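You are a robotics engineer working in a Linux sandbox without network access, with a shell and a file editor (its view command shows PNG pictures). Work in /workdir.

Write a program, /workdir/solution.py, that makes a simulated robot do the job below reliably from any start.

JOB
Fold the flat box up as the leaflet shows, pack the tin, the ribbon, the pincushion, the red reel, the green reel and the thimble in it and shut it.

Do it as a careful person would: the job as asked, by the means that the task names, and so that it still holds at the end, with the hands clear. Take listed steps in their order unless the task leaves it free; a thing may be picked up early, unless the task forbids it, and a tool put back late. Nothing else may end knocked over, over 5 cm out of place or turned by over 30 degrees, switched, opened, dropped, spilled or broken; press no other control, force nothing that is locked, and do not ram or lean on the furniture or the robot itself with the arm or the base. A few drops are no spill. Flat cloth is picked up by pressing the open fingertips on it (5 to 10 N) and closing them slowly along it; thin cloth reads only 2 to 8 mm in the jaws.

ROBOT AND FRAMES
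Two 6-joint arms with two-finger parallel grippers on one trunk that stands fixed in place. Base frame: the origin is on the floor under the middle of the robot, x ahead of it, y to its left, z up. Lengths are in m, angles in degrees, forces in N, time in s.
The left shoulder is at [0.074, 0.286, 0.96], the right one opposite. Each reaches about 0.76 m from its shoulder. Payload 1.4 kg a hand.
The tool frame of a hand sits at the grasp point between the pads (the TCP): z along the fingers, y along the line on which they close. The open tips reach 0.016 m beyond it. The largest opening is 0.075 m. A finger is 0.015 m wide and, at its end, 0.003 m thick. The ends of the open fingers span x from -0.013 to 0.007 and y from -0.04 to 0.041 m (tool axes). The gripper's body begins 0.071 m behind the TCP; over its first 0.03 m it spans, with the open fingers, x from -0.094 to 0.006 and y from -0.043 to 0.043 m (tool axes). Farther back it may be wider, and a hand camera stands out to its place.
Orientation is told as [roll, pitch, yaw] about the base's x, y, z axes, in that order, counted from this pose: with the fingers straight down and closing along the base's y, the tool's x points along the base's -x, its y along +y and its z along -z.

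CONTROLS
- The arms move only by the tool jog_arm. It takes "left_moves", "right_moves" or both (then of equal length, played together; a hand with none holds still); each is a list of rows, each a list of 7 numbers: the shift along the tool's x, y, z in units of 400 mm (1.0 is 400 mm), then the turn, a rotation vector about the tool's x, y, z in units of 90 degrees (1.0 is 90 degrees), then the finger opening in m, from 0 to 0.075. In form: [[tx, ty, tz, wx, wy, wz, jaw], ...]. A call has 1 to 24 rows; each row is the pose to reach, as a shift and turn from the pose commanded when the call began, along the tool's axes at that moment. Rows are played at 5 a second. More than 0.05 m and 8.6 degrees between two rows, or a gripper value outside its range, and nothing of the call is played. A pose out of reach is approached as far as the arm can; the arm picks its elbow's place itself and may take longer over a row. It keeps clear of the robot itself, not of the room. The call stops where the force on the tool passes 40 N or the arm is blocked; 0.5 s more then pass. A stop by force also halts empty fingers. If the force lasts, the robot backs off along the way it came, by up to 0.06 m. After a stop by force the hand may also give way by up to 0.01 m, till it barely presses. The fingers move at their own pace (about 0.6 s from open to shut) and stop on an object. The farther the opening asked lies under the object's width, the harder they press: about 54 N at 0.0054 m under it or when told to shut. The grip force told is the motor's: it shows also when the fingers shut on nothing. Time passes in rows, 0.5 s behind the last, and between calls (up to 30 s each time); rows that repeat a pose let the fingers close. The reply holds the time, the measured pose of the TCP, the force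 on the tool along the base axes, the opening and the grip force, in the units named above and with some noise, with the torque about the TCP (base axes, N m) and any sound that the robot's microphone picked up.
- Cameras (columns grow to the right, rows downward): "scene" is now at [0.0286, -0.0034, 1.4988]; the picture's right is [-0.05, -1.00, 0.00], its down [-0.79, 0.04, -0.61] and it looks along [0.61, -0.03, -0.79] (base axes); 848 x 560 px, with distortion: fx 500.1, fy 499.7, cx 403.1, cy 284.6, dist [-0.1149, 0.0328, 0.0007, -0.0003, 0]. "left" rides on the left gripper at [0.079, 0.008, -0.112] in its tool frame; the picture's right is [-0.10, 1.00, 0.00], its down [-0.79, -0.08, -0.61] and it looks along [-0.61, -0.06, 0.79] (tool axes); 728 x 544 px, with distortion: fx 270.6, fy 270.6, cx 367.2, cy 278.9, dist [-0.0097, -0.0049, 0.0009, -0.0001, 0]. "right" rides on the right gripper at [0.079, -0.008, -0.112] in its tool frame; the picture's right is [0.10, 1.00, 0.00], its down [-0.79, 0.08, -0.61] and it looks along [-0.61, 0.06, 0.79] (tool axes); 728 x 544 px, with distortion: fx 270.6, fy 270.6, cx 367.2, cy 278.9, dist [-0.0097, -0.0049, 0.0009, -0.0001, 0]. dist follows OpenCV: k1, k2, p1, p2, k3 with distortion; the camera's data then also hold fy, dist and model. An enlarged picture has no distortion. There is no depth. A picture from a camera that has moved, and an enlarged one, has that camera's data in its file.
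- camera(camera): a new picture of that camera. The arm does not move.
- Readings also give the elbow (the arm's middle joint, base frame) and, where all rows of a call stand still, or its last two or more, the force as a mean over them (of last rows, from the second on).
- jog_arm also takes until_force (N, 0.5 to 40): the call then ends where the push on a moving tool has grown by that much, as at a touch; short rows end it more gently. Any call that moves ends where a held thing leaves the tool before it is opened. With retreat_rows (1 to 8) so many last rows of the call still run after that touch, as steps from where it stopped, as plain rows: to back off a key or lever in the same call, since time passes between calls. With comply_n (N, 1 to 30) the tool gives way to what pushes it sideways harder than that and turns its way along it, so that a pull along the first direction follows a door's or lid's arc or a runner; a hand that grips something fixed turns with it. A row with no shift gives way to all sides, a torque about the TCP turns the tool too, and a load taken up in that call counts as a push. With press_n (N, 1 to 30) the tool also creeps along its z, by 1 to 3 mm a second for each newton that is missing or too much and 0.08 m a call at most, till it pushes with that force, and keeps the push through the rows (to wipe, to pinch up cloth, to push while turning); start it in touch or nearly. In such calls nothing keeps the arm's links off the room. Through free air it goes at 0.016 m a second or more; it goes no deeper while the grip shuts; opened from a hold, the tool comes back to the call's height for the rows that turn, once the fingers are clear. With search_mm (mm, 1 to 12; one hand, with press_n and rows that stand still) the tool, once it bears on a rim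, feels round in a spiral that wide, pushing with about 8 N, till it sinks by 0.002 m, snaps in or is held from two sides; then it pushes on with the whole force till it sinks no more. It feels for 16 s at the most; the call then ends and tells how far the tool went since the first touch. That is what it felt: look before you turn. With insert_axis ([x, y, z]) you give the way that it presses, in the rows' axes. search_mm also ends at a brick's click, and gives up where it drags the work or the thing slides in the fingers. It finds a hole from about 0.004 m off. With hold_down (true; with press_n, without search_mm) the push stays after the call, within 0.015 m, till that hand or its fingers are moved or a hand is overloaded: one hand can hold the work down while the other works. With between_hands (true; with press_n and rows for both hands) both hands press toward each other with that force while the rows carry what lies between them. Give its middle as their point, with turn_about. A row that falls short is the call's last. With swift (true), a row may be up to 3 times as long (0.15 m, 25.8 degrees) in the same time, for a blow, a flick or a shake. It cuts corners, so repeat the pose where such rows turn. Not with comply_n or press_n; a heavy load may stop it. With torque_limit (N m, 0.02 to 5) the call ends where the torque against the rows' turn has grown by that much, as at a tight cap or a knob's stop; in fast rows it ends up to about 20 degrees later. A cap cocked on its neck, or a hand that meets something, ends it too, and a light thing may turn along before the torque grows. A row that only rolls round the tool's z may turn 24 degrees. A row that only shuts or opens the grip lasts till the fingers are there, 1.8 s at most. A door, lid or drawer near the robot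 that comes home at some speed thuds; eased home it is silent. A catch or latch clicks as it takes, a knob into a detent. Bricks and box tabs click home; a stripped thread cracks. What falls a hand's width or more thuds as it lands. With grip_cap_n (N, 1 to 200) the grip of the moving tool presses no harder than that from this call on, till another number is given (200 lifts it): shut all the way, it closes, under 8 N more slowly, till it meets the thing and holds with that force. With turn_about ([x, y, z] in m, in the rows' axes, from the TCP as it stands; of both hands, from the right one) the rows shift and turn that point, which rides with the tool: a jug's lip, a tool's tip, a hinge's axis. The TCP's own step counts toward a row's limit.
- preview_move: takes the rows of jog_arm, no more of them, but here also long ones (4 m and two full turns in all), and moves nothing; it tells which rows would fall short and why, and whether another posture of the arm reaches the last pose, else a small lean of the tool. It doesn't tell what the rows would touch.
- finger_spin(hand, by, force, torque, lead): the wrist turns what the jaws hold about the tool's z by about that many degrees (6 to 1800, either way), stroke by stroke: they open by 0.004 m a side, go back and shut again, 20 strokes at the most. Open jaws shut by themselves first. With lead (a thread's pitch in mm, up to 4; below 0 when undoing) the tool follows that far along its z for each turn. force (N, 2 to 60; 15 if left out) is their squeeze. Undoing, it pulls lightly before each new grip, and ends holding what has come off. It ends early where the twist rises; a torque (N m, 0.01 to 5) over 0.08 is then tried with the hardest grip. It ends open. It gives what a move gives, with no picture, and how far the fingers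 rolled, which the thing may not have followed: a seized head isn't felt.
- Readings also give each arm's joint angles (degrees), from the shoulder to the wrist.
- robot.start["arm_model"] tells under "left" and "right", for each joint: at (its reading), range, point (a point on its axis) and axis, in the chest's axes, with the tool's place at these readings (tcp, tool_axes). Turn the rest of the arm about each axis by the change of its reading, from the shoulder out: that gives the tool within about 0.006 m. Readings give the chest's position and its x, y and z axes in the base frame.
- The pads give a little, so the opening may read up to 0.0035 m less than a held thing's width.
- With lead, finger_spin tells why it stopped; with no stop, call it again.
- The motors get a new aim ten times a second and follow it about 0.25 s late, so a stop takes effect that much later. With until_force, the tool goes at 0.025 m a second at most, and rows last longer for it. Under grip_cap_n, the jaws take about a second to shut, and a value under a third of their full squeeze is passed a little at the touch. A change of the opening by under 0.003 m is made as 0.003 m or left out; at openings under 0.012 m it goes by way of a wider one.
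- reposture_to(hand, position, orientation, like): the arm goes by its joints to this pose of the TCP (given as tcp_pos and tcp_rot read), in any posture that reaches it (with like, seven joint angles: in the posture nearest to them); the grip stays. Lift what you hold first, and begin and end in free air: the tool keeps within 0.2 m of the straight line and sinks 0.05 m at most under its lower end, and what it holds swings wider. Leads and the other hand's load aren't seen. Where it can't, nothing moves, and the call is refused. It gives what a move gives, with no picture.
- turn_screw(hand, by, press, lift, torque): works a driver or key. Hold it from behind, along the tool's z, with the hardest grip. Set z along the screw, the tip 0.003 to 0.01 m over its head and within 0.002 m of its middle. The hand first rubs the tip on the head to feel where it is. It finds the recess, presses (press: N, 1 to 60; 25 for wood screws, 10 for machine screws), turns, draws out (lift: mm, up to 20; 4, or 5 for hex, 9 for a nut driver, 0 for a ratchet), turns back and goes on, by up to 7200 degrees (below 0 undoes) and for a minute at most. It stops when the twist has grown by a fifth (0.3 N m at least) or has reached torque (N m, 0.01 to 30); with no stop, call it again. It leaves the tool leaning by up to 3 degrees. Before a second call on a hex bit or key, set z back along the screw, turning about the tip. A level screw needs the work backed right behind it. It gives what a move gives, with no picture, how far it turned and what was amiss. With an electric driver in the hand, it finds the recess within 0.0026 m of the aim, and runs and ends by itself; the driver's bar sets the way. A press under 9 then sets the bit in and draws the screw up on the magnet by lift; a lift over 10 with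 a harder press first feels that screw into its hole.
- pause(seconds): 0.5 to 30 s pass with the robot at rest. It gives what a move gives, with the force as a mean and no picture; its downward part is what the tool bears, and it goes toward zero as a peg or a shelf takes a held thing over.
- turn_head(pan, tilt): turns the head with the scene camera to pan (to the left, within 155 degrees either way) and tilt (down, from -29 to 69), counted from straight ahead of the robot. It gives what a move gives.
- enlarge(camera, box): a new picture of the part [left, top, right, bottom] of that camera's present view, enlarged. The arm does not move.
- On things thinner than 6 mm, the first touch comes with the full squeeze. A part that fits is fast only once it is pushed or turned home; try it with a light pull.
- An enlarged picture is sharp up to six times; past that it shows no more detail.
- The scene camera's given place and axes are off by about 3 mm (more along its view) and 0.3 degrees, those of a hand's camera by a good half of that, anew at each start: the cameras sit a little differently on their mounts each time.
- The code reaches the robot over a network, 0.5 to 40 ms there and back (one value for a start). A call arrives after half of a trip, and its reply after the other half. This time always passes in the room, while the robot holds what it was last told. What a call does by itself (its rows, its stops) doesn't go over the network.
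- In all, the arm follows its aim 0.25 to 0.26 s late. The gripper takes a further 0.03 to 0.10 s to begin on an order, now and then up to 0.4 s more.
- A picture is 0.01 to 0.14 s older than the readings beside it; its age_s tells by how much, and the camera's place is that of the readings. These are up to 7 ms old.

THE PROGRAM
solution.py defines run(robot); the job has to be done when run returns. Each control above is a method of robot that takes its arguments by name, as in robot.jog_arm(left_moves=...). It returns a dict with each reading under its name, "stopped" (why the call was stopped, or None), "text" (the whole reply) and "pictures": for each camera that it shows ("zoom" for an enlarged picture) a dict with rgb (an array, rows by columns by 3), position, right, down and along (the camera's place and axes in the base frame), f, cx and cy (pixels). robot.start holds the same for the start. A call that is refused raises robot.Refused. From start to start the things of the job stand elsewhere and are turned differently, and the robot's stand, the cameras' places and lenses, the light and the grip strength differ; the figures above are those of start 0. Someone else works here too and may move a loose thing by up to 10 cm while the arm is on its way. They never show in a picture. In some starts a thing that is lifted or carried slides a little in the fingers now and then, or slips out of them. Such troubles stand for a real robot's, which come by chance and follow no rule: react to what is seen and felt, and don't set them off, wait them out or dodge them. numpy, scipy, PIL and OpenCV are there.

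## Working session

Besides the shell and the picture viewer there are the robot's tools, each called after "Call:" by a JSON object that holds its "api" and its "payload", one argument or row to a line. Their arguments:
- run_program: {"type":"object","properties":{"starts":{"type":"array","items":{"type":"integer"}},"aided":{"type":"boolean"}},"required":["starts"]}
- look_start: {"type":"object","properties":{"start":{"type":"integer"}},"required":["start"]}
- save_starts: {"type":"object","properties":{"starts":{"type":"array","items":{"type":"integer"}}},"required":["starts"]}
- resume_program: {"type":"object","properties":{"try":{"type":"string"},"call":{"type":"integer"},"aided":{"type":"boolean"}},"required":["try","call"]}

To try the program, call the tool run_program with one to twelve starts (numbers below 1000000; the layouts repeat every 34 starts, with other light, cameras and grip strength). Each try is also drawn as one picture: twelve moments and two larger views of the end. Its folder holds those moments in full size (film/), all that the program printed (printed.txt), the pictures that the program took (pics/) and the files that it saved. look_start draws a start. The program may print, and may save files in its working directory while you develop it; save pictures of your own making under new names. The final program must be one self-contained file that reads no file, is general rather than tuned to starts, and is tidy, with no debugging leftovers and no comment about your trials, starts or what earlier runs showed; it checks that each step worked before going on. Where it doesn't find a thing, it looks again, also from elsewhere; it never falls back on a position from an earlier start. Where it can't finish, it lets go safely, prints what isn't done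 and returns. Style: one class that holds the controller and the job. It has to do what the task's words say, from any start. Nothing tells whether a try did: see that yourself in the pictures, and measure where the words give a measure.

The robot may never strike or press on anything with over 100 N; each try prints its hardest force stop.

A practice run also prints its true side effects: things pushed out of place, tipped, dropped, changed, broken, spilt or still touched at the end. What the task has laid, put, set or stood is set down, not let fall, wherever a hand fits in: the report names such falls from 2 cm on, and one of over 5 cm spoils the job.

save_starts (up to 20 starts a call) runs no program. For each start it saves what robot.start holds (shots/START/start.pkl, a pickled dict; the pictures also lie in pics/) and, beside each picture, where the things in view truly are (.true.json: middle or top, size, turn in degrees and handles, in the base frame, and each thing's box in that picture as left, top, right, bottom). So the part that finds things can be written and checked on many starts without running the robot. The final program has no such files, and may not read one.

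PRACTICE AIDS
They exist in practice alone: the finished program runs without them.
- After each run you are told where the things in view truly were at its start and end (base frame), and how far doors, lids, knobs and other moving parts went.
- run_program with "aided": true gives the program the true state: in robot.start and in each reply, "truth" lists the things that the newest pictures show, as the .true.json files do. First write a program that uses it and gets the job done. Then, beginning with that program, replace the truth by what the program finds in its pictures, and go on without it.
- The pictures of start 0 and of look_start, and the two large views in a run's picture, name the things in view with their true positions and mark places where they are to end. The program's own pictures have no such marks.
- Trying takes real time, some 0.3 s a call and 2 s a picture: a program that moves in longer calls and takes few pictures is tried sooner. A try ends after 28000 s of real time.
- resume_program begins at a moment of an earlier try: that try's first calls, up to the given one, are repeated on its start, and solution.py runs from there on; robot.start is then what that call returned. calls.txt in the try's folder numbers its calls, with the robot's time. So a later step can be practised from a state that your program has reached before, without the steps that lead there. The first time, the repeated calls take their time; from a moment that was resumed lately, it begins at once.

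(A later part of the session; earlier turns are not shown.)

```bash
cd /workdir && ls && wc -l *.py
```

```text
cal0.py
cal1.py
cal2.py
cal3.py
dry.py
exp.py
fold.py
geo.py
gv.py
kp.py
lib0.py
lib1.py
maps.py
mk.sh
model0.py
montage.py
pics
pp.sh
rect.py
runs
s19.py
s19b.py
shots
solution.py
start0
tab.py
tmp
top.py
v.py
   52 cal0.py
   24 cal1.py
   21 cal2.py
   13 cal3.py
   43 dry.py
   14 exp.py
   70 fold.py
   18 geo.py
   14 gv.py
   17 kp.py
   52 lib0.py
   81 lib1.py
   19 maps.py
   42 model0.py
   14 montage.py
   25 rect.py
    3 s19.py
   18 s19b.py
  280 solution.py
    8 tab.py
   20 top.py
   11 v.py
  859 total
```

```bash
cd /workdir && cat lib0.py model0.py lib1.py
```

```text
import numpy as np, pickle, cv2, time
from scipy.spatial.transform import Rotation as Rot
np.set_printoptions(precision=4,suppress=True,linewidth=200)
R0=np.diag([-1.,1,-1])
def rpy(r,p,y): return Rot.from_euler('xyz',[r,p,y],degrees=True).as_matrix()@R0
def to_rpy(R): return Rot.from_matrix(R@R0).as_euler('xyz',degrees=True)
def rotv(v): return Rot.from_rotvec(v).as_matrix()
def logr(R): return Rot.from_matrix(R).as_rotvec()
def Rz(d): return rotv([0,0,np.radians(d)])
def Ry(d): return rotv([0,np.radians(d),0])
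def Rx(d): return rotv([np.radians(d),0,0])
def pose(p,R):
    T=np.eye(4);T[:3,:3]=R;T[:3,3]=p;return T
def blend(A,B,s): return pose(A[:3,3]+s*(B[:3,3]-A[:3,3]),A[:3,:3]@rotv(s*logr(A[:3,:3].T@B[:3,:3])))
class Bot:
    def __init__(s,robot):
        s.r=robot;s.st=dict(robot.start);s.log=[]
        s.cmd={h:s.read(h) for h in('left','right')}
        s.jaw={h:0.075 for h in('left','right')}
    def read(s,h): return pose(s.st[h+'_tcp_pos'],rpy(*s.st[h+'_tcp_rot']))
    def call(s,name,**k):
        r=getattr(s.r,name)(**k); s.st.update({a:b for a,b in r.items()}); return r
    def rows(s,h,Ts,jaws):
        C=s.cmd[h];o=[]
        for T,j in zip(Ts,jaws):
            D=np.linalg.inv(C)@T
            o.append([*map(float,D[:3,3]/0.4),*map(float,logr(D[:3,:3])/(np.pi/2)),float(j)])
        return o
    def line(s,A,B,step=0.04,turn=8):
        n=max(1,int(np.ceil(max(np.linalg.norm(B[:3,3]-A[:3,3])/step,np.degrees(np.linalg.norm(logr(A[:3,:3].T@B[:3,:3])))/turn))))
        return [blend(A,B,(i+1)/n) for i in range(n)]
    def play(s,h,Ts,jaw=None,**k):
        if jaw is not None: s.jaw[h]=jaw
        for i in range(0,len(Ts),18):
            P=Ts[i:i+18]
            r=s.call('jog_arm',**{h+'_moves':s.rows(h,P,[s.jaw[h]]*len(P))},**k)
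            s.cmd[h]=P[-1]
            if r['stopped']:
                print('STOP',h,r['stopped']); s.cmd[h]=s.read(h); break
        return r
    def go(s,h,T,jaw=None,step=0.04,turn=8,hold=0,**k):
        Ts=s.line(s.cmd[h],T,step,turn)
        return s.play(h,Ts+[Ts[-1]]*hold,jaw,**k)
    def err(s,h):
        M=s.read(h);C=s.cmd[h]
        return np.round((M[:3,3]-C[:3,3])*1000,1),np.round(np.degrees(logr(M[:3,:3]@C[:3,:3].T)),1)
    def pic(s,cam,box=None,tag=None):
        r=s.call('camera',camera=cam) if box is None else s.call('enlarge',camera=cam,box=[float(x) for x in box])
        p=r['pictures'][cam if box is None else 'zoom']
        s.log.append(dict(cam=cam,tag=tag,pic=p,truth=r.get('truth'),st={k:v for k,v in s.st.items() if k not in('pictures','truth','text')},cmd=dict(s.cmd)))
        return p
    def save(s): pickle.dump(s.log,open('log.pkl','wb'))
HALF=dict(
 base=[(0,-66.5),(86.5,-66.5),(86.5,66.5),(0,66.5)],
)
OUT_R=[(0,-177),(28.5,-177),(32.8,-180),(62.8,-180),(66,-177),(81.2,-177),(83.7,-120.8),(88,-120.5),(88,-71.5),(86.5,-66.5),(86.5,-63.5),(90,-63.5),(90,-123),(128,-123),(138.2,-103),(138.2,-64),(140,-64),(140,64),(138.2,64),(138.2,103),(128,123),(90,123),(90,63.5),(86.5,63.5),(87,120.5),(83,120.5),(83,126.3),(92,128.3),(100,133.5),(109,143.5),(118.5,158),(127.6,176),(127.6,218.7),(83.3,237),(83,243.5),(77.3,243.8),(65.5,287.7),(0,287.7)]
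OUT=np.array(OUT_R+[(-x,y) for x,y in OUT_R[::-1]])/1000
def project(p,P,T=None):
    if T is None: T=campose(p)
    d=(P-T[:3,3])@T[:3,:3]
    x=d[...,0]/d[...,2];y=d[...,1]/d[...,2]
    if p.get('dist') is not None:
        k1,k2,p1,p2,k3=p['dist'];r=x*x+y*y;g=1+k1*r+k2*r*r+k3*r**3
        x,y=x*g+2*p1*x*y+p2*(r+2*x*x),y*g+p1*(r+2*y*y)+2*p2*x*y
    return np.stack([p['f']*x+p['cx'],p.get('fy',p['f'])*y+p['cy']],-1)
def campose(p):
    return pose(p['position'],Rot.from_matrix(np.array([p['right'],p['down'],p['along']]).T).as_matrix())
def twist(v): return pose(v[:3],rotv(v[3:6]))
class Kin:
    def __init__(s,m,chest):
        k=[0,1,3,4,5,6]
        s.q0=np.radians(m['at'])[k];s.lim=np.radians(m['range'])[k]
        s.pt=np.array(m['point'])[k]+chest;a=np.array(m['axis'])[k];s.ax=a/np.linalg.norm(a,axis=1)[:,None]
        s.T0=pose(np.array(m['tcp'])+chest,Rot.from_matrix(np.array(m['tool_axes']).T).as_matrix())
    def fk(s,q,full=False):
        T=np.eye(4);P=[];A=[]
        for p,a,d in zip(s.pt,s.ax,q-s.q0):
            P.append(T[:3,:3]@p+T[:3,3]);A.append(T[:3,:3]@a)
            R=cv2.Rodrigues(a*d)[0];T=T@pose(p-R@p,R)
        T=T@s.T0
        return (T,np.array(P),np.array(A)) if full else T
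    def jac(s,q):
        T,P,A=s.fk(q,True)
        return T,np.vstack([np.cross(A,T[:3,3]-P).T,A.T])
    def ik(s,G,q,n=30):
        q=np.array(q,float)
        for i in range(n):
            T,J=s.jac(q);e=np.r_[G[:3,3]-T[:3,3],cv2.Rodrigues(G[:3,:3]@T[:3,:3].T)[0].ravel()]
            if np.abs(e).max()<2e-5:break
            W=np.array([1,1,1,.2,.2,.2]);Jw=J*W[:,None]
            d=np.linalg.solve(Jw.T@Jw+1e-5*np.eye(6),Jw.T@(e*W))
            q=q+d*min(1,0.5/np.abs(d).max())
        return q,np.abs(e).max()
def joints(st,h): return np.radians(st[h+'_joint angles'])[[0,1,3,4,5,6]]
KP=np.array([80,80,80,10,10,10.])
HANDS=('left','right')
def unit(v): v=np.array(v,float);return v/np.linalg.norm(v)
def frame(z,y):
    z=unit(z);y=np.array(y,float);y=unit(y-z*(y@z));return np.c_[np.cross(y,z),y,z]
def tool(p,R,at=(-0.003,0,0.016)): return pose(np.array(p)-R@np.array(at),R)
class Bot2(Bot):
    def __init__(s,robot,model=None,dq=None):
        Bot.__init__(s,robot);model=model or robot.start['arm_model']
        s.K={h:Kin(model[h],np.array([0,0,0.96])) for h in HANDS}
        s.dq={h:np.radians(dq[h]) if dq else np.zeros(6) for h in HANDS}
        s.dead=np.radians([.22,1.35,1.0,.8,.75,.85])
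        s.lead={h:np.zeros(6) for h in HANDS};s.q={h:joints(s.st,h)+s.dq[h] for h in HANDS}
        s.jaw={h:s.st[h+'_grip_width'] for h in HANDS};s.w={h:np.zeros(6) for h in HANDS};s.off=dict(s.w)
    def goal(s,h): return s.K[h].fk(s.q[h])
    def qnow(s,h): return s.K[h].ik(s.read(h),joints(s.st,h))[0]+s.dq[h]
    def now(s,h): return s.K[h].fk(s.qnow(h))
    def err(s,h):
        M=s.now(h);C=s.goal(h)
        return np.round((M[:3,3]-C[:3,3])*1000,1),np.round(np.degrees(logr(M[:3,:3]@C[:3,:3].T)),1)
    def sync(s,h):
        q=joints(s.st,h);T=s.K[h].fk(q)
        s.call('reposture_to',hand=h,position=T[:3,3].tolist(),orientation=to_rpy(T[:3,:3]).tolist(),like=s.st[h+'_joint angles'])
        s.cmd[h]=T;s.q[h]=q+s.dq[h];s.lead[h]=np.zeros(6);s.w[h]=np.zeros(6);s.off[h]=np.zeros(6)
    def plan(s,h,Ts):
        q=s.q[h];o=[];K=s.K[h]
        for T in Ts:
            q,e=K.ik(T,q);m=q-s.dq[h]
            if e>1e-3 or (m<K.lim[:,0]+.03).any() or (m>K.lim[:,1]-.03).any(): raise Exception(f'unreachable {h} {T[:3,3]} {np.degrees(m)} {e}')
            o.append(q)
        return o
    def playq(s,Q,jaws=None,W=None,**k):
        n=max(len(v) for v in Q.values());C={};J={}
        for h,qs in Q.items():
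            qs=list(qs)+[qs[-1]]*(n-len(qs));C[h]=[]
            ws=list((W or {}).get(h,[s.w[h]]));ws+=ws[-1:]*(n-len(ws))
            for q,w in zip(qs,ws):
                o=s.K[h].jac(q)[1].T@w/KP
                s.lead[h]=np.clip(s.lead[h]+np.clip(10*(q-s.q[h])+(o-s.off[h]),-.025,.025),-s.dead,s.dead);s.q[h]=q;s.off[h]=o;s.w[h]=w
                C[h].append(s.K[h].fk(q-s.dq[h]+s.lead[h]+o))
            j=(jaws or {}).get(h);j=s.jaw[h] if j is None else j
            J[h]=list(j)+[j[-1]]*(n-len(j)) if np.ndim(j) else [j]*n;s.jaw[h]=J[h][-1]
        C2={h:[] for h in Q};J2={h:[] for h in Q}
        for i in range(n):
            A={h:C[h][i-1] if i else s.cmd[h] for h in Q};m=max(len(s.line(A[h],C[h][i],.048,8.3)) for h in Q)
            for h in Q: C2[h]+=[blend(A[h],C[h][i],(f+1)/m) for f in range(m)];J2[h]+=[J[h][i]]*m
        C,J=C2,J2;n=len(C[h])
        for i in range(0,n,24):
            r=s.call('jog_arm',**{h+'_moves':s.rows(h,C[h][i:i+24],J[h][i:i+24]) for h in Q},**k)
            for h in Q: s.cmd[h]=C[h][i:i+24][-1]
            x=[l for l in r['text'].split('\n') if not l.startswith(('clock','left','right','chest','head','stops so far','stopped'))]
            if x: print('   note',x)
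            if r['stopped']:
                print('STOP',r['stopped'][:90])
                for h in Q: s.sync(h)
                break
        return r
    def path(s,h,Ts,jaw=None,step=0.02,turn=4,hold=2,**k):
        P=[];A=s.goal(h)
        for T in Ts: P+=s.line(A,T,step,turn);A=T
        qs=s.plan(h,P)
        if isinstance(jaw,tuple): jaw=np.linspace(*jaw,len(qs)+1)[1:]
        return s.playq({h:qs+[qs[-1]]*hold},{h:jaw},**k)
    def go(s,h,T,jaw=None,**k): return s.path(h,[T],jaw,**k)
    def grip(s,h,jaw,n=4,**k): return s.playq({h:[s.q[h]]*n},{h:jaw},**k)
    def swing(s,h,T,jaw=None,seed=None):
        q=s.K[h].ik(T,s.q[h] if seed is None else seed,80)[0];n=int(np.abs(q-s.q[h]).max()/np.radians(3))+1
        s.plan(h,[T]) if seed is None else None
        return s.playq({h:list(np.linspace(s.q[h],q,n+1)[1:])+[q]*2},{h:jaw})
    def parts(s):
        T=s.log[-1]['truth'] or [];o={t['name'][9:]:t['now'] for t in T if 'now' in t and abs(t['now'])>1.5}
        for t in T:
            if t['name']=='flat box': o['box']=t['centre'],t['yaw'],t['tilt']
        return o
    def look(s,P=None,size=0.16,tag='',cam='scene'):
        if P is None: s.pic(cam,None,tag)
        else:
            if not hasattr(s,'sc'): s.sc=s.pic('scene')
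            p=s.sc;u=project(p,np.array(P));r=size*p['f']/np.linalg.norm(P-p['position'])
            s.pic('scene',np.clip([u[0]-r,u[1]-r*.66,u[0]+r,u[1]+r*.66],0,[848,560,848,560]),tag)
        print(tag,s.parts())
```

```bash
cd /workdir && cat s19.py s19b.py fold.py exp.py mk.sh dry.py v.py pp.sh
```

```text
DQ={'left': [-0.34, 0.15, 0.7, -0.84, 0.55, 3.64], 'right': [-2.09, 0.73, 0.8, 2.84, 0.0, 2.44]}
MODEL={'left': {'at': [32.15, 17.31, 0.0, 91.54, 71.04, 89.34, 31.08], 'range': [[-148.0, 173.0], [-88.0, 118.0], [0.0, 0.0], [2.0, 175.0], [-88.0, 88.0], [2.0, 178.0], [-118.0, 118.0]], 'point': [[0.06, 0.3, -0.0409], [0.0769, 0.2893, 0.0], [0.0769, 0.2893, 0.0], [0.1434, 0.2475, 0.252], [0.3561, 0.1138, 0.2297], [0.3897, 0.0927, 0.1558], [0.3561, 0.1134, 0.1204]], 'axis': [[0.0, 0.0, -1.0], [0.5322, 0.8466, 0.0], [0.0, 0.0, 0.0], [0.5322, 0.8466, 0.0], [0.5322, 0.8466, 0.0], [0.8466, -0.5322, 0.002], [0.0044, 0.0107, 0.9999]], 'slides': [False, False, False, False, False, False, False], 'tcp': [0.3115, 0.1128, -0.0104], 'tool_axes': [[-0.9998, 0.0187, 0.0042], [0.0187, 0.9998, -0.0108], [-0.0044, -0.0107, -0.9999]]}, 'right': {'at': [25.43, 6.49, 0.0, 88.45, 84.9, 89.15, 24.76], 'range': [[-148.0, 173.0], [-88.0, 118.0], [0.0, 0.0], [2.0, 175.0], [-88.0, 88.0], [2.0, 178.0], [-118.0, 118.0]], 'point': [[0.06, -0.3, -0.0409], [0.0781, -0.2914, 0.0], [0.0781, -0.2914, 0.0], [0.105, -0.2786, 0.2623], [0.3301, -0.1715, 0.301], [0.366, -0.1545, 0.2271], [0.3302, -0.1709, 0.1917]], 'axis': [[0.0, 0.0, 1.0], [-0.4295, 0.9031, 0.0], [0.0, 0.0, 0.0], [-0.4295, 0.9031, 0.0], [-0.4295, 0.9031, 0.0], [-0.9031, -0.4295, -0.0027], [-0.004, 0.0146, -0.9999]], 'slides': [False, False, False, False, False, False, False], 'tcp': [0.2856, -0.1695, 0.0609], 'tool_axes': [[-0.9999, -0.0118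, 0.0038], [-0.0118, 0.9998, 0.0147], [-0.004, 0.0146, -0.9999]]}}
B=pose([0.356,0.097,0.74],Rz(-3.2))
def P(x,y,z): return B[:3,:3]@(np.array([x,y,z])/1000)+B[:3,3]
def D(x,y,z): return B[:3,:3]@unit([x,y,z])
def angle(b,n):
    return ([t['now'] for t in b.log[-1]['truth'] or [] if t['name']=='flat box '+n]+[None])[0]
def rebox(b):
    for t in b.log[-1]['truth'] or []:
        if t['name']=='flat box': B[:]=pose([*t['centre'][:2],.74],Rz(t['yaw']))
def tipzoom(b,h,s,r=45,tag=''):
    p=b.r.start['pictures'][h];X=np.linalg.inv(pose(b.r.start[h+'_tcp_pos'],rpy(*b.r.start[h+'_tcp_rot'])))@campose(p)
    u=project(p,np.array([0,s*b.st[h+'_grip_width']/2,.010]),X)
    b.pic(h,[u[0]-r*1.33,u[1]-r,u[0]+r*1.33,u[1]+r],tag)
def tips(b,h):
    w=b.st[h+'_grip_width'];M=np.linalg.inv(B)@b.now(h)
    return ' '.join('%.0f,%.0f,%.1f'%tuple((M@[-.003,s*w/2,.0125,1])[:3]*1000) for s in(-1,1))+' w%.1f g%.0f fz%.0f'%(w*1000,b.st[h+'_finger_force'],b.st[h+'_contact_force'][2])
def up(b,h,d=.06): b.go(h,pose(b.goal(h)[:3,3]+[0,0,d],b.goal(h)[:3,:3]))
def hinge(p,a,deg):
    R=rotv(D(*a)*np.radians(deg));p=P(*p);return pose(p-R@p,R)
def lift(d): return pose([0,0,d/1000],np.eye(3))
Z=np.array([0,0,1.])
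class Panel:
    def __init__(s,b,h,name,c,u,W,sg=None):
        s.b=b;s.h=h;s.name=name;s.c=np.array([*c,0.]);s.u=np.array([*u,0.]);s.W=W
        def roll(g):
            s.sg=g;return abs(b.K[h].ik(s.T(0,0,0,.05),b.q[h]*[1,1,1,1,1,0],80)[0][5])
        s.sg=sg or min((1,-1),key=roll)
    def T(s,x,z,th,jaw):
        th=np.radians(th);u=s.u;R=frame(D(*(u*np.sin(th)-Z*np.cos(th))),s.sg*D(*(u*np.cos(th)+Z*np.sin(th))))
        return tool(P(*(s.c+u*x+Z*z)),R,(-0.003,-s.sg*jaw/2,0.0125))
    def tp(s):
        b,h=s.b,s.h;w=b.st[h+'_grip_width'];M=np.linalg.inv(B)@b.now(h);o=[(M@[-.003,k*s.sg*w/2,.0125,1])[:3]*1000-s.c for k in(-1,1)]
        return ' '.join('%.0f,%.1f'%(p@s.u,p[2]) for p in o)+' w%.1f g%.0f fz%.0f'%(w*1000,b.st[h+'_finger_force'],b.st[h+'_contact_force'][2])
    def say(s,t,pic=True):
        if pic: s.b.pic(s.h)
        print('  ',t,s.tp(),s.b.parts() if pic else '')
    def run(s,keys,hold=0,jaw=None,**k):
        """keys: dicts of x,z,th,j (inner tip place, lean, opening), N (down), H (inward), at (share toward the outer tip), M (fold moment), n rows"""
        Ts=[];J=[];W=[]
        for c in keys:
            a=s.k;c={**a,**c};s.k=c
            for f in np.linspace(0,1,c['n']+1)[1:]:
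                v={k:a[k]*(1-f)+c[k]*f for k in c};t=np.radians(v['th']);T=s.T(v['x']-v['r']*np.sin(t)+v['o']*np.cos(t),v['z']+v['r']*np.cos(t)+v['o']*np.sin(t),v['th'],v['j']);Ts.append(T);J.append(v['j'])
                F=D(*-s.u)*v['H']-Z*v['N'];r=T[:3,:3]@[-.003,s.sg*v['j']*(v['at']-.5),.0125]
                W.append(np.r_[F,np.cross(r,F)+v['M']*D(*np.cross(s.u,Z))])
        q=s.b.plan(s.h,Ts);return s.b.playq({s.h:q+q[-1:]*hold},{s.h:J if jaw is None else jaw},{s.h:W},**k)
    def over(s,x,z,th,j):
        b,h=s.b,s.h;s.k=dict(x=x,z=z,th=th,j=j,N=0,H=0,at=.5,M=0,n=1,r=0,o=0)
        b.swing(h,s.T(x,z,th,j),jaw=j,seed=b.q[h]*[1,1,1,1,1,0])
    def shut(s,cap):
        b,h=s.b,s.h;b.grip(h,0,n=2,grip_cap_n=cap);j=b.st[h+'_grip_width']
        s.k.update(x=s.k['x']+(s.k['j']-j)*500,j=j);return j*1000
    def rock(s,th,N,H,cap):
        s.run([dict(at=.1,H=H,N=N,n=2),dict(th=5,at=0,M=.2,n=2),dict(th=th,M=.35,N=N*.75,n=int((th-5)/3))],jaw=0,grip_cap_n=cap);s.say('rock %d'%th)
        j=s.k['j']
        s.run([dict(j=min(.075,j+.006),H=0,M=0,N=12,n=2),dict(th=-2.4,at=.2,n=int(th/4)+1)]);s.say('upright')
    def start(s,rocks=2):
        b,h=s.b,s.h;jaw=(s.W+13)/1000;x=-9;print(s.name)
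        s.over(x,25,-2.4,jaw)
        s.run([dict(z=7,n=3),dict(z=3,N=6,at=.5,n=2),dict(N=24,at=.2,n=4)],1)
        w=s.shut(9);s.k['x']=s.W-w
        s.rock(28,26,5,12)
        for i in range(rocks-1):
            s.run([dict(N=20,n=1)]);s.shut(15);s.k['x']=-1
            s.rock(35,20,4,16)
    def scissor(s,a0):
        a0=np.radians(a0);r=max(4,s.W*(1-np.sin(a0))-4)
        s.run([dict(N=10,at=.5,n=1),dict(x=-1.5,j=(s.W*np.cos(a0))/1000,n=3),dict(j=0,z=1.5,r=r,th=0,N=3,M=.4,n=10)],2,grip_cap_n=200);s.say('pinched');assert .0005<s.b.st[s.h+'_grip_width']<.01
    def again(s):
        a=angle(s.b,s.name) or 30;j=min(.075,s.W*np.cos(np.radians(a))/1000+.018)
        s.over(-8,70,-2,j);s.run([dict(z=7,n=5),dict(z=3,x=-4,N=4,n=2)]);s.scissor(a)
    def to(s,o,wait=0):
        if o>90: s.run([dict(th=o-90,N=5,M=.6,n=(o-90)//5+1)],2)
        if wait: s.b.call('pause',seconds=wait)
        s.say('at %d %ds'%(o,wait));print('     ',s.b.st[s.h+'_moment'],s.b.st[s.h+'_contact_force'],s.b.err(s.h)[1])
        s.run([dict(th=0,N=1,M=.1,n=(o-90)//6+1),dict(j=.06,x=-8,N=0,M=0,n=5),dict(z=70,r=0,n=4)],1);s.say('away')
        s.b.call('pause',seconds=5);s.say('later');rebox(s.b)
    def slit(s,top=45,back=18):
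        b,h=s.b,s.h;print(s.name,'by ear');s.over(-4,25,-2,.063)
        s.run([dict(z=7,n=3),dict(z=3,N=5,n=2),dict(N=12,at=.3,n=2)],1)
        w=s.shut(30);s.say('shut',0);assert 43<w<50
        s.k['x']=3.5;s.run([dict(x=0,z=1.5,N=4,at=0,o=3.5,n=2),dict(th=10,M=.3,n=3),dict(th=top,M=.4,n=int(top/4))],1,jaw=0);s.say('top')
        s.run([dict(th=back,M=0,N=2,n=7)],1,jaw=0);s.say('back')
        s.run([dict(j=.054,o=4.5,N=0,n=2),dict(th=0,j=.058,n=5),dict(z=60,o=0,n=6)],1);s.say('out')
def hold(b,h,x,y,lean,N=12):
    R=frame(D(*lean,-1.0),D(*np.cross([*lean,0],Z)));R=min((R,R@Rz(180)),key=lambda R:abs(b.K[h].ik(tool(P(x,y,50),R),b.q[h]*[1,1,1,1,1,0],80)[0][5]))
    at=(-.003,0,.0125);b.swing(h,tool(P(x,y,70),R,at),jaw=0.04,seed=b.q[h]*[1,1,1,1,1,0]);b.go(h,tool(P(x,y,8),R,at),hold=0)
    q=b.plan(h,[tool(P(x,y,3),R,at)]*4);F=-Z*N;b.playq({h:q},None,{h:[np.r_[F,np.cross(R@at,F)]*f for f in(.2,.5,.8,1)]})
def unhold(b,h):
    b.playq({h:[b.q[h]]*2},None,{h:[b.w[h]*.5,b.w[h]*0]});up(b,h,.1)
def run(robot):
  b=Bot2(robot,MODEL,DQ)
  try:
    for h in HANDS: b.sync(h)
    b.call('turn_head',pan=15,tilt=62)
    b.go('left',pose([0.36,0.3,0.92],rpy(0,0,0)),jaw=0.075)
    hold(b,'right',-30,-160,(0.2,.4))
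    h='left'
    Panel(b,h,'right side',(86.5,95),(1,0),53.5).slit()
    p=Panel(b,h,'right side',(86.5,20),(1,0),53.5)
    for o,w in ((90,0),(90,15),(115,0),(140,0)):
        p.again();p.to(o,w)
  except AssertionError: print('failed')
  finally: b.save()
cat lib0.py model0.py lib1.py s19.py s19b.py fold.py exp.py > solution.py
import pickle,sys,numpy as np
G={};exec(open('solution.py').read(),G);globals().update({k:G[k] for k in('pose','rpy','to_rpy','rotv','Kin','joints')})
def spheres(K,q,jaw):
    T,P,A=K.fk(q,True);L=[]
    for s in(-1,1):
        L+=[(-3,s*(jaw*500+2),10,7),(-8,s*(jaw*500+4),-8,11),(-8,s*(jaw*500+7),-30,14),(-32,s*(jaw*500+7),-32,14)]+[(x,s*(jaw*500+12),-58,15) for x in(-8,-30,-52,-74)]
    L+=[(x,y,-82,16) for x in(-10,-44,-78) for y in(-34,0,34)]+[(-44,0,z,31) for z in(-105,-130,-155)]+[(90,0,-122,20),(55,0,-127,8),(20,0,-127,8)]
    L=np.array(L)/1000;C=L[:,:3]@T[:3,:3].T+T[:3,3]
    C2=[P[4],P[4]-A[4]*0.04,P[3]]+[P[3]+(P[2]-P[3])*f for f in(.25,.5,.75,1)]
    return np.vstack([C,C2]),np.r_[L[:,3],[.04]*7]
class Mock:
    class Refused(Exception):pass
    def __init__(s,n):
        s.start=pickle.load(open(f'shots/{n}/start.pkl','rb'));s.st=dict(s.start)
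        s.K={h:Kin(s.start['arm_model'][h],np.array([0,0,.96])) for h in('left','right')}
        s.q={h:joints(s.st,h) for h in s.K};s.T={h:s.K[h].fk(s.q[h]) for h in s.K};s.jaw={h:.075 for h in s.K};s.n=0;s.cap=200
    def put(s,h,T):
        q,e=s.K[h].ik(T,s.q[h]);L=s.K[h].lim
        if e>1e-3 or (q<L[:,0]).any() or (q>L[:,1]).any(): print('!! LIMIT',s.n,h,np.degrees(q).round())
        s.q[h]=q;s.T[h]=T;s.st[h+'_tcp_pos']=T[:3,3].tolist();s.st[h+'_tcp_rot']=to_rpy(T[:3,:3]).tolist();s.st[h+'_joint angles']=np.insert(np.degrees(q),2,0).tolist();s.st[h+'_grip_width']=s.jaw[h] or (.003 if s.cap>50 else .046)
    def jog_arm(s,left_moves=None,right_moves=None,**k):
        M={h:m for h,m in(('left',left_moves),('right',right_moves)) if m};T0=dict(s.T);d=1;lo=1;s.n+=1;s.cap=k.get('grip_cap_n',s.cap)
        for i in range(len(next(iter(M.values())))):
            for h,m in M.items():
                r=np.array(m[i]);p=np.array(m[i-1]) if i else np.zeros(7)
                if np.linalg.norm((r-p)[:3])*.4>.05 or np.degrees(np.linalg.norm(G['logr'](rotv(p[3:6]*np.pi/2).T@rotv(r[3:6]*np.pi/2))))>8.6 or not 0<=r[6]<=.075: print('!! STEP',s.n,h,i)
                s.jaw[h]=r[6];s.put(h,T0[h]@pose(r[:3]*.4,rotv(r[3:6]*np.pi/2)))
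            (a,ra),(b,rb)=[spheres(s.K[h],s.q[h],s.jaw[h]) for h in s.K]
            d=min(d,(np.linalg.norm(a[:,None]-b,axis=2)-ra[:,None]-rb).min());lo=min(lo,(a[16:,2]-ra[16:]).min()-.74,(b[16:,2]-rb[16:]).min()-.74)
            for c,r in((a,ra),(b,rb)):
                g=np.hypot(np.maximum(c[:,0]-.16,0),np.maximum(np.abs(c[:,2]-.885)-.01,0))-r
                if g.min()<.015 and i%5==0: print('!! plate',s.n,round(g.min()*1000))
        if d<.02 or (lo<.015 and '-t' in sys.argv): print('!! near',s.n,'hands %.0f table %.0f'%(d*1000,lo*1000))
        return dict(s.st,text='')
    def reposture_to(s,hand,position,orientation,like=None):
        if like: s.q[hand]=np.radians(like)[[0,1,3,4,5,6]]
        s.put(hand,pose(position,rpy(*orientation)));return dict(s.st)
    def camera(s,camera): return dict(s.st)
    def enlarge(s,camera,box): return dict(s.st,pictures={'zoom':s.start['pictures'][camera]})
    def __getattr__(s,n): return lambda **k:dict(s.st)
G['Bot'].save=lambda s:None
if '-v' not in sys.argv: G['print']=lambda *a,**k:None
G['run'](Mock(G.get('START',19)));print('dry ok')
import sys,glob,cv2,numpy as np
from montage import montage
# v.py run cols width idx... (index into the pictures taken)
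d=sorted(glob.glob('runs/*'))[-1] if sys.argv[1]=='-' else glob.glob(f'runs/{int(sys.argv[1]):03d}_*')[0]
F=[f for f in sorted(glob.glob(d+'/pics/*.png')) if '/000_' not in f];print(d,len(F))
I=[int(a) for a in sys.argv[4:]] or range(len(F));O=[]
for i in I:
    im=cv2.imread(F[i]);im=np.clip(255*(im/255.)**.75*1.1,0,255).astype(np.uint8)
    if im.shape[:2]!=(565,848): im=cv2.resize(im[:int(im.shape[1]*565/848)],(848,565))
    cv2.putText(im,f'{i} '+F[i].split('/')[-1][:-4],(5,25),0,.9,(0,255,255),2);O.append(im)
montage(O,'tmp/m1.png',int(sys.argv[2]),int(sys.argv[3]))
d=$(ls -d runs/* | tail -1); sed "s/'box': (\[\([^]]*\)\], /[\1] /; s/[{}']//g; s/right /R/g; s/left /L/g; s/0\.74[12]//" $d/printed.txt | head -${1:-60} | cut -c1-170
```

View /workdir/start0/pics/000_scene.png

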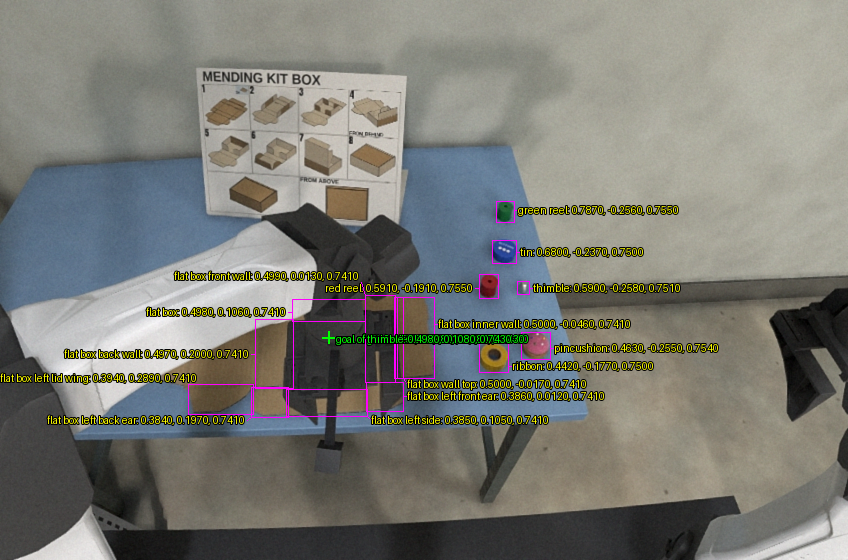

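```bash
cd /workdir && ls tmp runs runs/027_start19 shots shots/34 2>/dev/null | head -150; cat runs/027_start19/printed.txt | cut -c1-250 | head -60
```

```text
runs:
002_start0
004_start0
005_start0
006_start19
007_start19
008_start19
009_start19
010_start19
011_start19
012_start19
013_start19
014_start19
015_start19
016_start19
017_start19
018_start19
019_start19
020_start19
021_start19
022_start19
023_start19
024_start19
025_start19
026_start19
027_start19

runs/027_start19:
calls.txt
film
film.png
log.pkl
pics
printed.txt
solution.py

shots:
0
1
10
11
12
13
14
15
16
17
18
19
2
3
34
35
36
37
38
39
4
40
41
42
43
44
45
46
47
48
49
5
50
51
52
53
6
7
8
9

shots/34:
pics
start.pkl

tmp:
cal1.pkl
f10.png
f11.png
f12.png
f13.png
f14.png
f16.png
f17.png
f18.png
f19.png
f20.png
f21.png
f22.png
f23.png
f24.png
f6.png
f7.png
f8.png
f9.png
m1.png
m2.png
rect.png
right side by ear
   shut 3,-0.6 50,-2.5 w46.4 g28 fz15 
   top -0,4.0 33,36.7 w46.4 g28 fz10 {'right back ear': -2.7, 'right side': 45.1, 'box': ([0.356, 0.098, 0.742], -3.0, 0)}
   back 4,2.3 48,17.0 w46.4 g28 fz3 {'right back ear': -4.0, 'right side': 18.5, 'box': ([0.357, 0.097, 0.743], -3.0, 1)}
   out 3,53.6 60,53.7 w57.3 g0 fz-4 {'right back ear': -1.6, 'inner wall': 6.6, 'wall top': 6.0, 'front wall': 2.0, 'right side': 19.2, 'left front ear': 1.8, 'back wall': -3.8, 'box': ([0.356, 0.094, 0.771], -3.0, 15)}
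   pinched 3,35.0 9,35.1 w6.1 g11 fz4 {'right side': 79.3, 'box': ([0.354, 0.099, 0.742], -2.0, 0)}
   at 90 0s 3,35.0 9,35.1 w6.1 g11 fz4 {'right side': 79.3, 'box': ([0.354, 0.099, 0.742], -2.0, 0)}
      [-0.06, 0.25, 0.04] [5.0, -2.9, 4.2] [-1.  -1.7  0.5]
   away -9,66.5 51,66.2 w60.2 g0 fz-2 {'right side': 38.9, 'box': ([0.354, 0.099, 0.742], -2.0, 0)}
   later -9,67.7 52,67.4 w60.2 g0 fz-2 {'right side': 38.9, 'box': ([0.354, 0.099, 0.742], -2.0, 0)}
   pinched -0,4.3 2,4.3 w2.2 g41 fz-3 {'right side': 89.1, 'box': ([0.354, 0.099, 0.742], -3.0, 0)}
   at 90 15s -0,5.0 2,5.0 w2.2 g41 fz-2 {'right side': 89.6, 'box': ([0.354, 0.099, 0.742], -2.0, 0)}
      [0.04, 0.19, -0.1] [5.0, -2.5, -1.9] [-0.  -0.5 -0.3]
   away -9,66.2 51,65.7 w60.2 g0 fz-2 {'right side': 51.8, 'box': ([0.354, 0.099, 0.742], -2.0, 0)}
   later -9,67.3 51,66.8 w60.2 g0 fz-2 {'right side': 51.8, 'box': ([0.354, 0.099, 0.742], -2.0, 0)}
   pinched -0,3.7 2,3.7 w2.2 g58 fz0 {'right side': 89.4, 'box': ([0.354, 0.099, 0.742], -2.0, 0)}
   at 115 0s -11,8.4 -9,9.5 w2.9 g58 fz6 {'right side': 107.2, 'front wall': -1.7, 'box': ([0.347, 0.103, 0.744], 0.0, 1)}
      [0.31, 2.51, 0.58] [8.3, -3.6, 6.3] [-0.2  2.5  1.8]
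   away -10,66.8 50,66.2 w60.2 g0 fz-2 {'right side': 57.5, 'box': ([0.35, 0.102, 0.742], -1.0, 0)}
   later -9,67.7 51,67.2 w60.2 g0 fz-3 {'right side': 57.5, 'box': ([0.35, 0.102, 0.742], -1.0, 0)}
   pinched -1,3.5 1,3.6 w2.2 g58 fz1 {'right side': 89.9, 'box': ([0.349, 0.102, 0.742], -1.0, 0)}
   at 140 0s -12,5.9 -8,9.6 w5.1 g58 fz24 {'right side': 131.0, 'box': ([0.347, 0.104, 0.742], 0.0, 0)}
      [0.25, 4.66, 1.81] [-1.7, -4.6, 23.7] [0.5 2.1 1.3]
   away -10,65.3 49,64.9 w59.8 g0 fz-1 {'right side': 69.8, 'box': ([0.351, 0.104, 0.742], -1.0, 0)}
   later -10,66.5 50,66.2 w59.8 g0 fz-1 {'right side': 69.8, 'box': ([0.351, 0.104, 0.742], -1.0, 0)}
```

```bash
cd /workdir && ls runs/002_start0/pics runs/004_start0/pics runs/005_start0/pics; cat runs/027_start19/calls.txt | head -20; python3 -c "
import json;d=json.load(open('shots/19/pics/'+[f for f in __import__('os').listdir('shots/19/pics') if 'scene.true' in f][0]));print(json.dumps(d)[:3500])"
```

```text
runs/002_start0/pics:
000_left.json
000_left.png
000_right.json
000_right.png
000_scene.json
000_scene.png
001_zoom.json
001_zoom.png
002_zoom.json
002_zoom.png
003_zoom.json
003_zoom.png
004_zoom.json
004_zoom.png
005_zoom.json
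005_zoom.png
006_zoom.json
006_zoom.png
009_scene.json
009_scene.png
010_zoom.json
010_zoom.png

runs/004_start0/pics:
000_left.json
000_left.png
000_right.json
000_right.png
000_scene.json
000_scene.png
002_zoom.json
002_zoom.png

runs/005_start0/pics:
000_left.json
000_left.png
000_right.json
000_right.png
000_scene.json
000_scene.png
002_zoom.json
002_zoom.png
003_zoom.json
003_zoom.png
004_zoom.json
004_zoom.png
005_zoom.json
005_zoom.png
006_zoom.json
006_zoom.png
008_scene.json
008_scene.png
011_left.json
011_left.png
014_left.json
014_left.png
016_left.json
016_left.png
018_left.json
018_left.png
021_left.json
021_left.png
023_left.json
023_left.png
025_left.json
025_left.png
027_left.json
027_left.png
030_left.json
030_left.png
031_scene.json
031_scene.png
035_right.json
035_right.png
037_right.json
037_right.png
039_right.json
039_right.png
041_right.json
041_right.png
044_right.json
044_right.png
046_right.json
046_right.png
048_right.json
048_right.png
051_right.json
051_right.png
053_right.json
053_right.png
054_scene.json
054_scene.png
1 0.8 s reposture_to
2 1.5 s reposture_to
3 2.8 s turn_head
4 5.8 s jog_arm
5 11.1 s jog_arm
6 12.2 s jog_arm
7 13.6 s jog_arm
8 14.9 s jog_arm
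9 20.2 s jog_arm
10 21.4 s jog_arm
11 23.5 s jog_arm
12 25.2 s jog_arm
13 29.2 s jog_arm
14 29.2 s camera
15 31.3 s jog_arm
16 31.4 s camera
17 34.7 s jog_arm
18 34.7 s camera
19 36.9 s jog_arm
20 38.8 s jog_arm
{"time_s": 0.0, "things": [{"name": "flat box", "centre": [0.356, 0.097, 0.741], "size": [0.173, 0.133, 0.003], "yaw": -3.0, "tilt": 0, "foot_top_z": [0.74, 0.743], "box": [290, 286, 355, 370]}, {"name": "tin", "centre": [0.455, -0.147, 0.75], "size": [0.048, 0.048, 0.02], "yaw": -59.0, "tilt": 0, "foot_top_z": [0.74, 0.76], "box": [412, 254, 432, 276]}, {"name": "flat box inside", "top": [0.356, 0.099, 0.743], "size": [0.146, 0.096], "yaw": -3.0}, {"name": "ribbon", "centre": [0.536, -0.123, 0.75], "size": [0.046, 0.046, 0.02], "yaw": -149.0, "tilt": 0, "foot_top_z": [0.74, 0.76], "box": [395, 229, 414, 249]}, {"name": "pincushion", "centre": [0.611, -0.041, 0.754], "size": [0.046, 0.046, 0.028], "yaw": -13.0, "tilt": 0, "foot_top_z": [0.74, 0.768], "box": [357, 211, 376, 230]}, {"name": "red reel", "centre": [0.578, -0.215, 0.755], "size": [0.032, 0.031, 0.03], "yaw": -128.0, "tilt": 0, "foot_top_z": [0.74, 0.77]}, {"name": "green reel", "centre": [0.695, -0.074, 0.755], "size": [0.032, 0.031, 0.03], "yaw": -25.0, "tilt": 0, "foot_top_z": [0.74, 0.77], "box": [367, 184, 380, 200]}, {"name": "thimble", "centre": [0.322, -0.168, 0.751], "size": [0.02, 0.02, 0.023], "yaw": -140.0, "tilt": 0, "foot_top_z": [0.74, 0.763], "box": [440, 310, 449, 321]}, {"name": "flat box left side", "centre": [0.243, 0.103, 0.741], "moves": "turns", "axis": [0.06, 1.0, 0.0], "pivot": [0.27, 0.102, 0.741], "now": -0.0, "shut_open": [90.0, 0.0], "box": [291, 359, 356, 395]}, {"name": "flat box back wall", "centre": [0.361, 0.19, 0.741], "moves": "turns", "axis": [1.0, -0.06, 0.0], "pivot":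 [0.36, 0.163, 0.741], "now": -0.0, "shut_open": [90.0, 0.0], "box": [264, 294, 291, 372]}, {"name": "flat box left back ear", "centre": [0.249, 0.196, 0.741], "handles": [[0.26, 0.218, 0.741]], "moves": "turns", "axis": [1.0, -0.06, 0.0], "pivot": [0.246, 0.166, 0.741], "now": 0.0, "shut_open": [90.0, 0.0], "box": [263, 369, 293, 396]}, {"name": "flat box front wall", "centre": [0.351, 0.004, 0.741], "moves": "turns", "axis": [-1.0, 0.06, 0.0], "pivot": [0.352, 0.03, 0.741], "now": -0.0, "shut_open": [90.0, 0.0], "box": [349, 283, 382, 361]}, {"name": "flat box left front ear", "centre": [0.238, 0.011, 0.741], "handles": [[0.247, -0.012, 0.741]], "moves": "turns", "axis": [-1.0, 0.06, 0.0], "pivot": [0.239, 0.04, 0.741], "now": -0.0, "shut_open": [90.0, 0.0], "box": [353, 358, 385, 385]}, {"name": "flat box wall top", "centre": [0.349, -0.026, 0.741], "moves": "turns", "axis": [-1.0, 0.06, 0.0], "pivot": [0.349, -0.022, 0.741], "now": -0.0, "shut_open": [90.0, 0.0], "box": [372, 284, 384, 355]}, {"name": "flat box right side", "centre": [0.469, 0.091, 0.741], "moves": "turns", "axis": [-0.06, -1.0, 0.0], "pivot": [0.442, 0.092, 0.741], "now": -0.0, "shut_open": [90.0, 0.0], "box": [291, 267, 348, 294]}, {"name": "flat box inner wall", "centre": [0.347, -0.055, 0.741], "handles": [[0.346, -0.074, 0.741]], "moves": "turns", "axis": [-1.0, 0.06, 0.0], "pivot": [0.349, -0.029, 0.741], "now": -0.0, "shut_open": [90.0, 0.0], "box": [375, 282, 409, 355]}]}
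```

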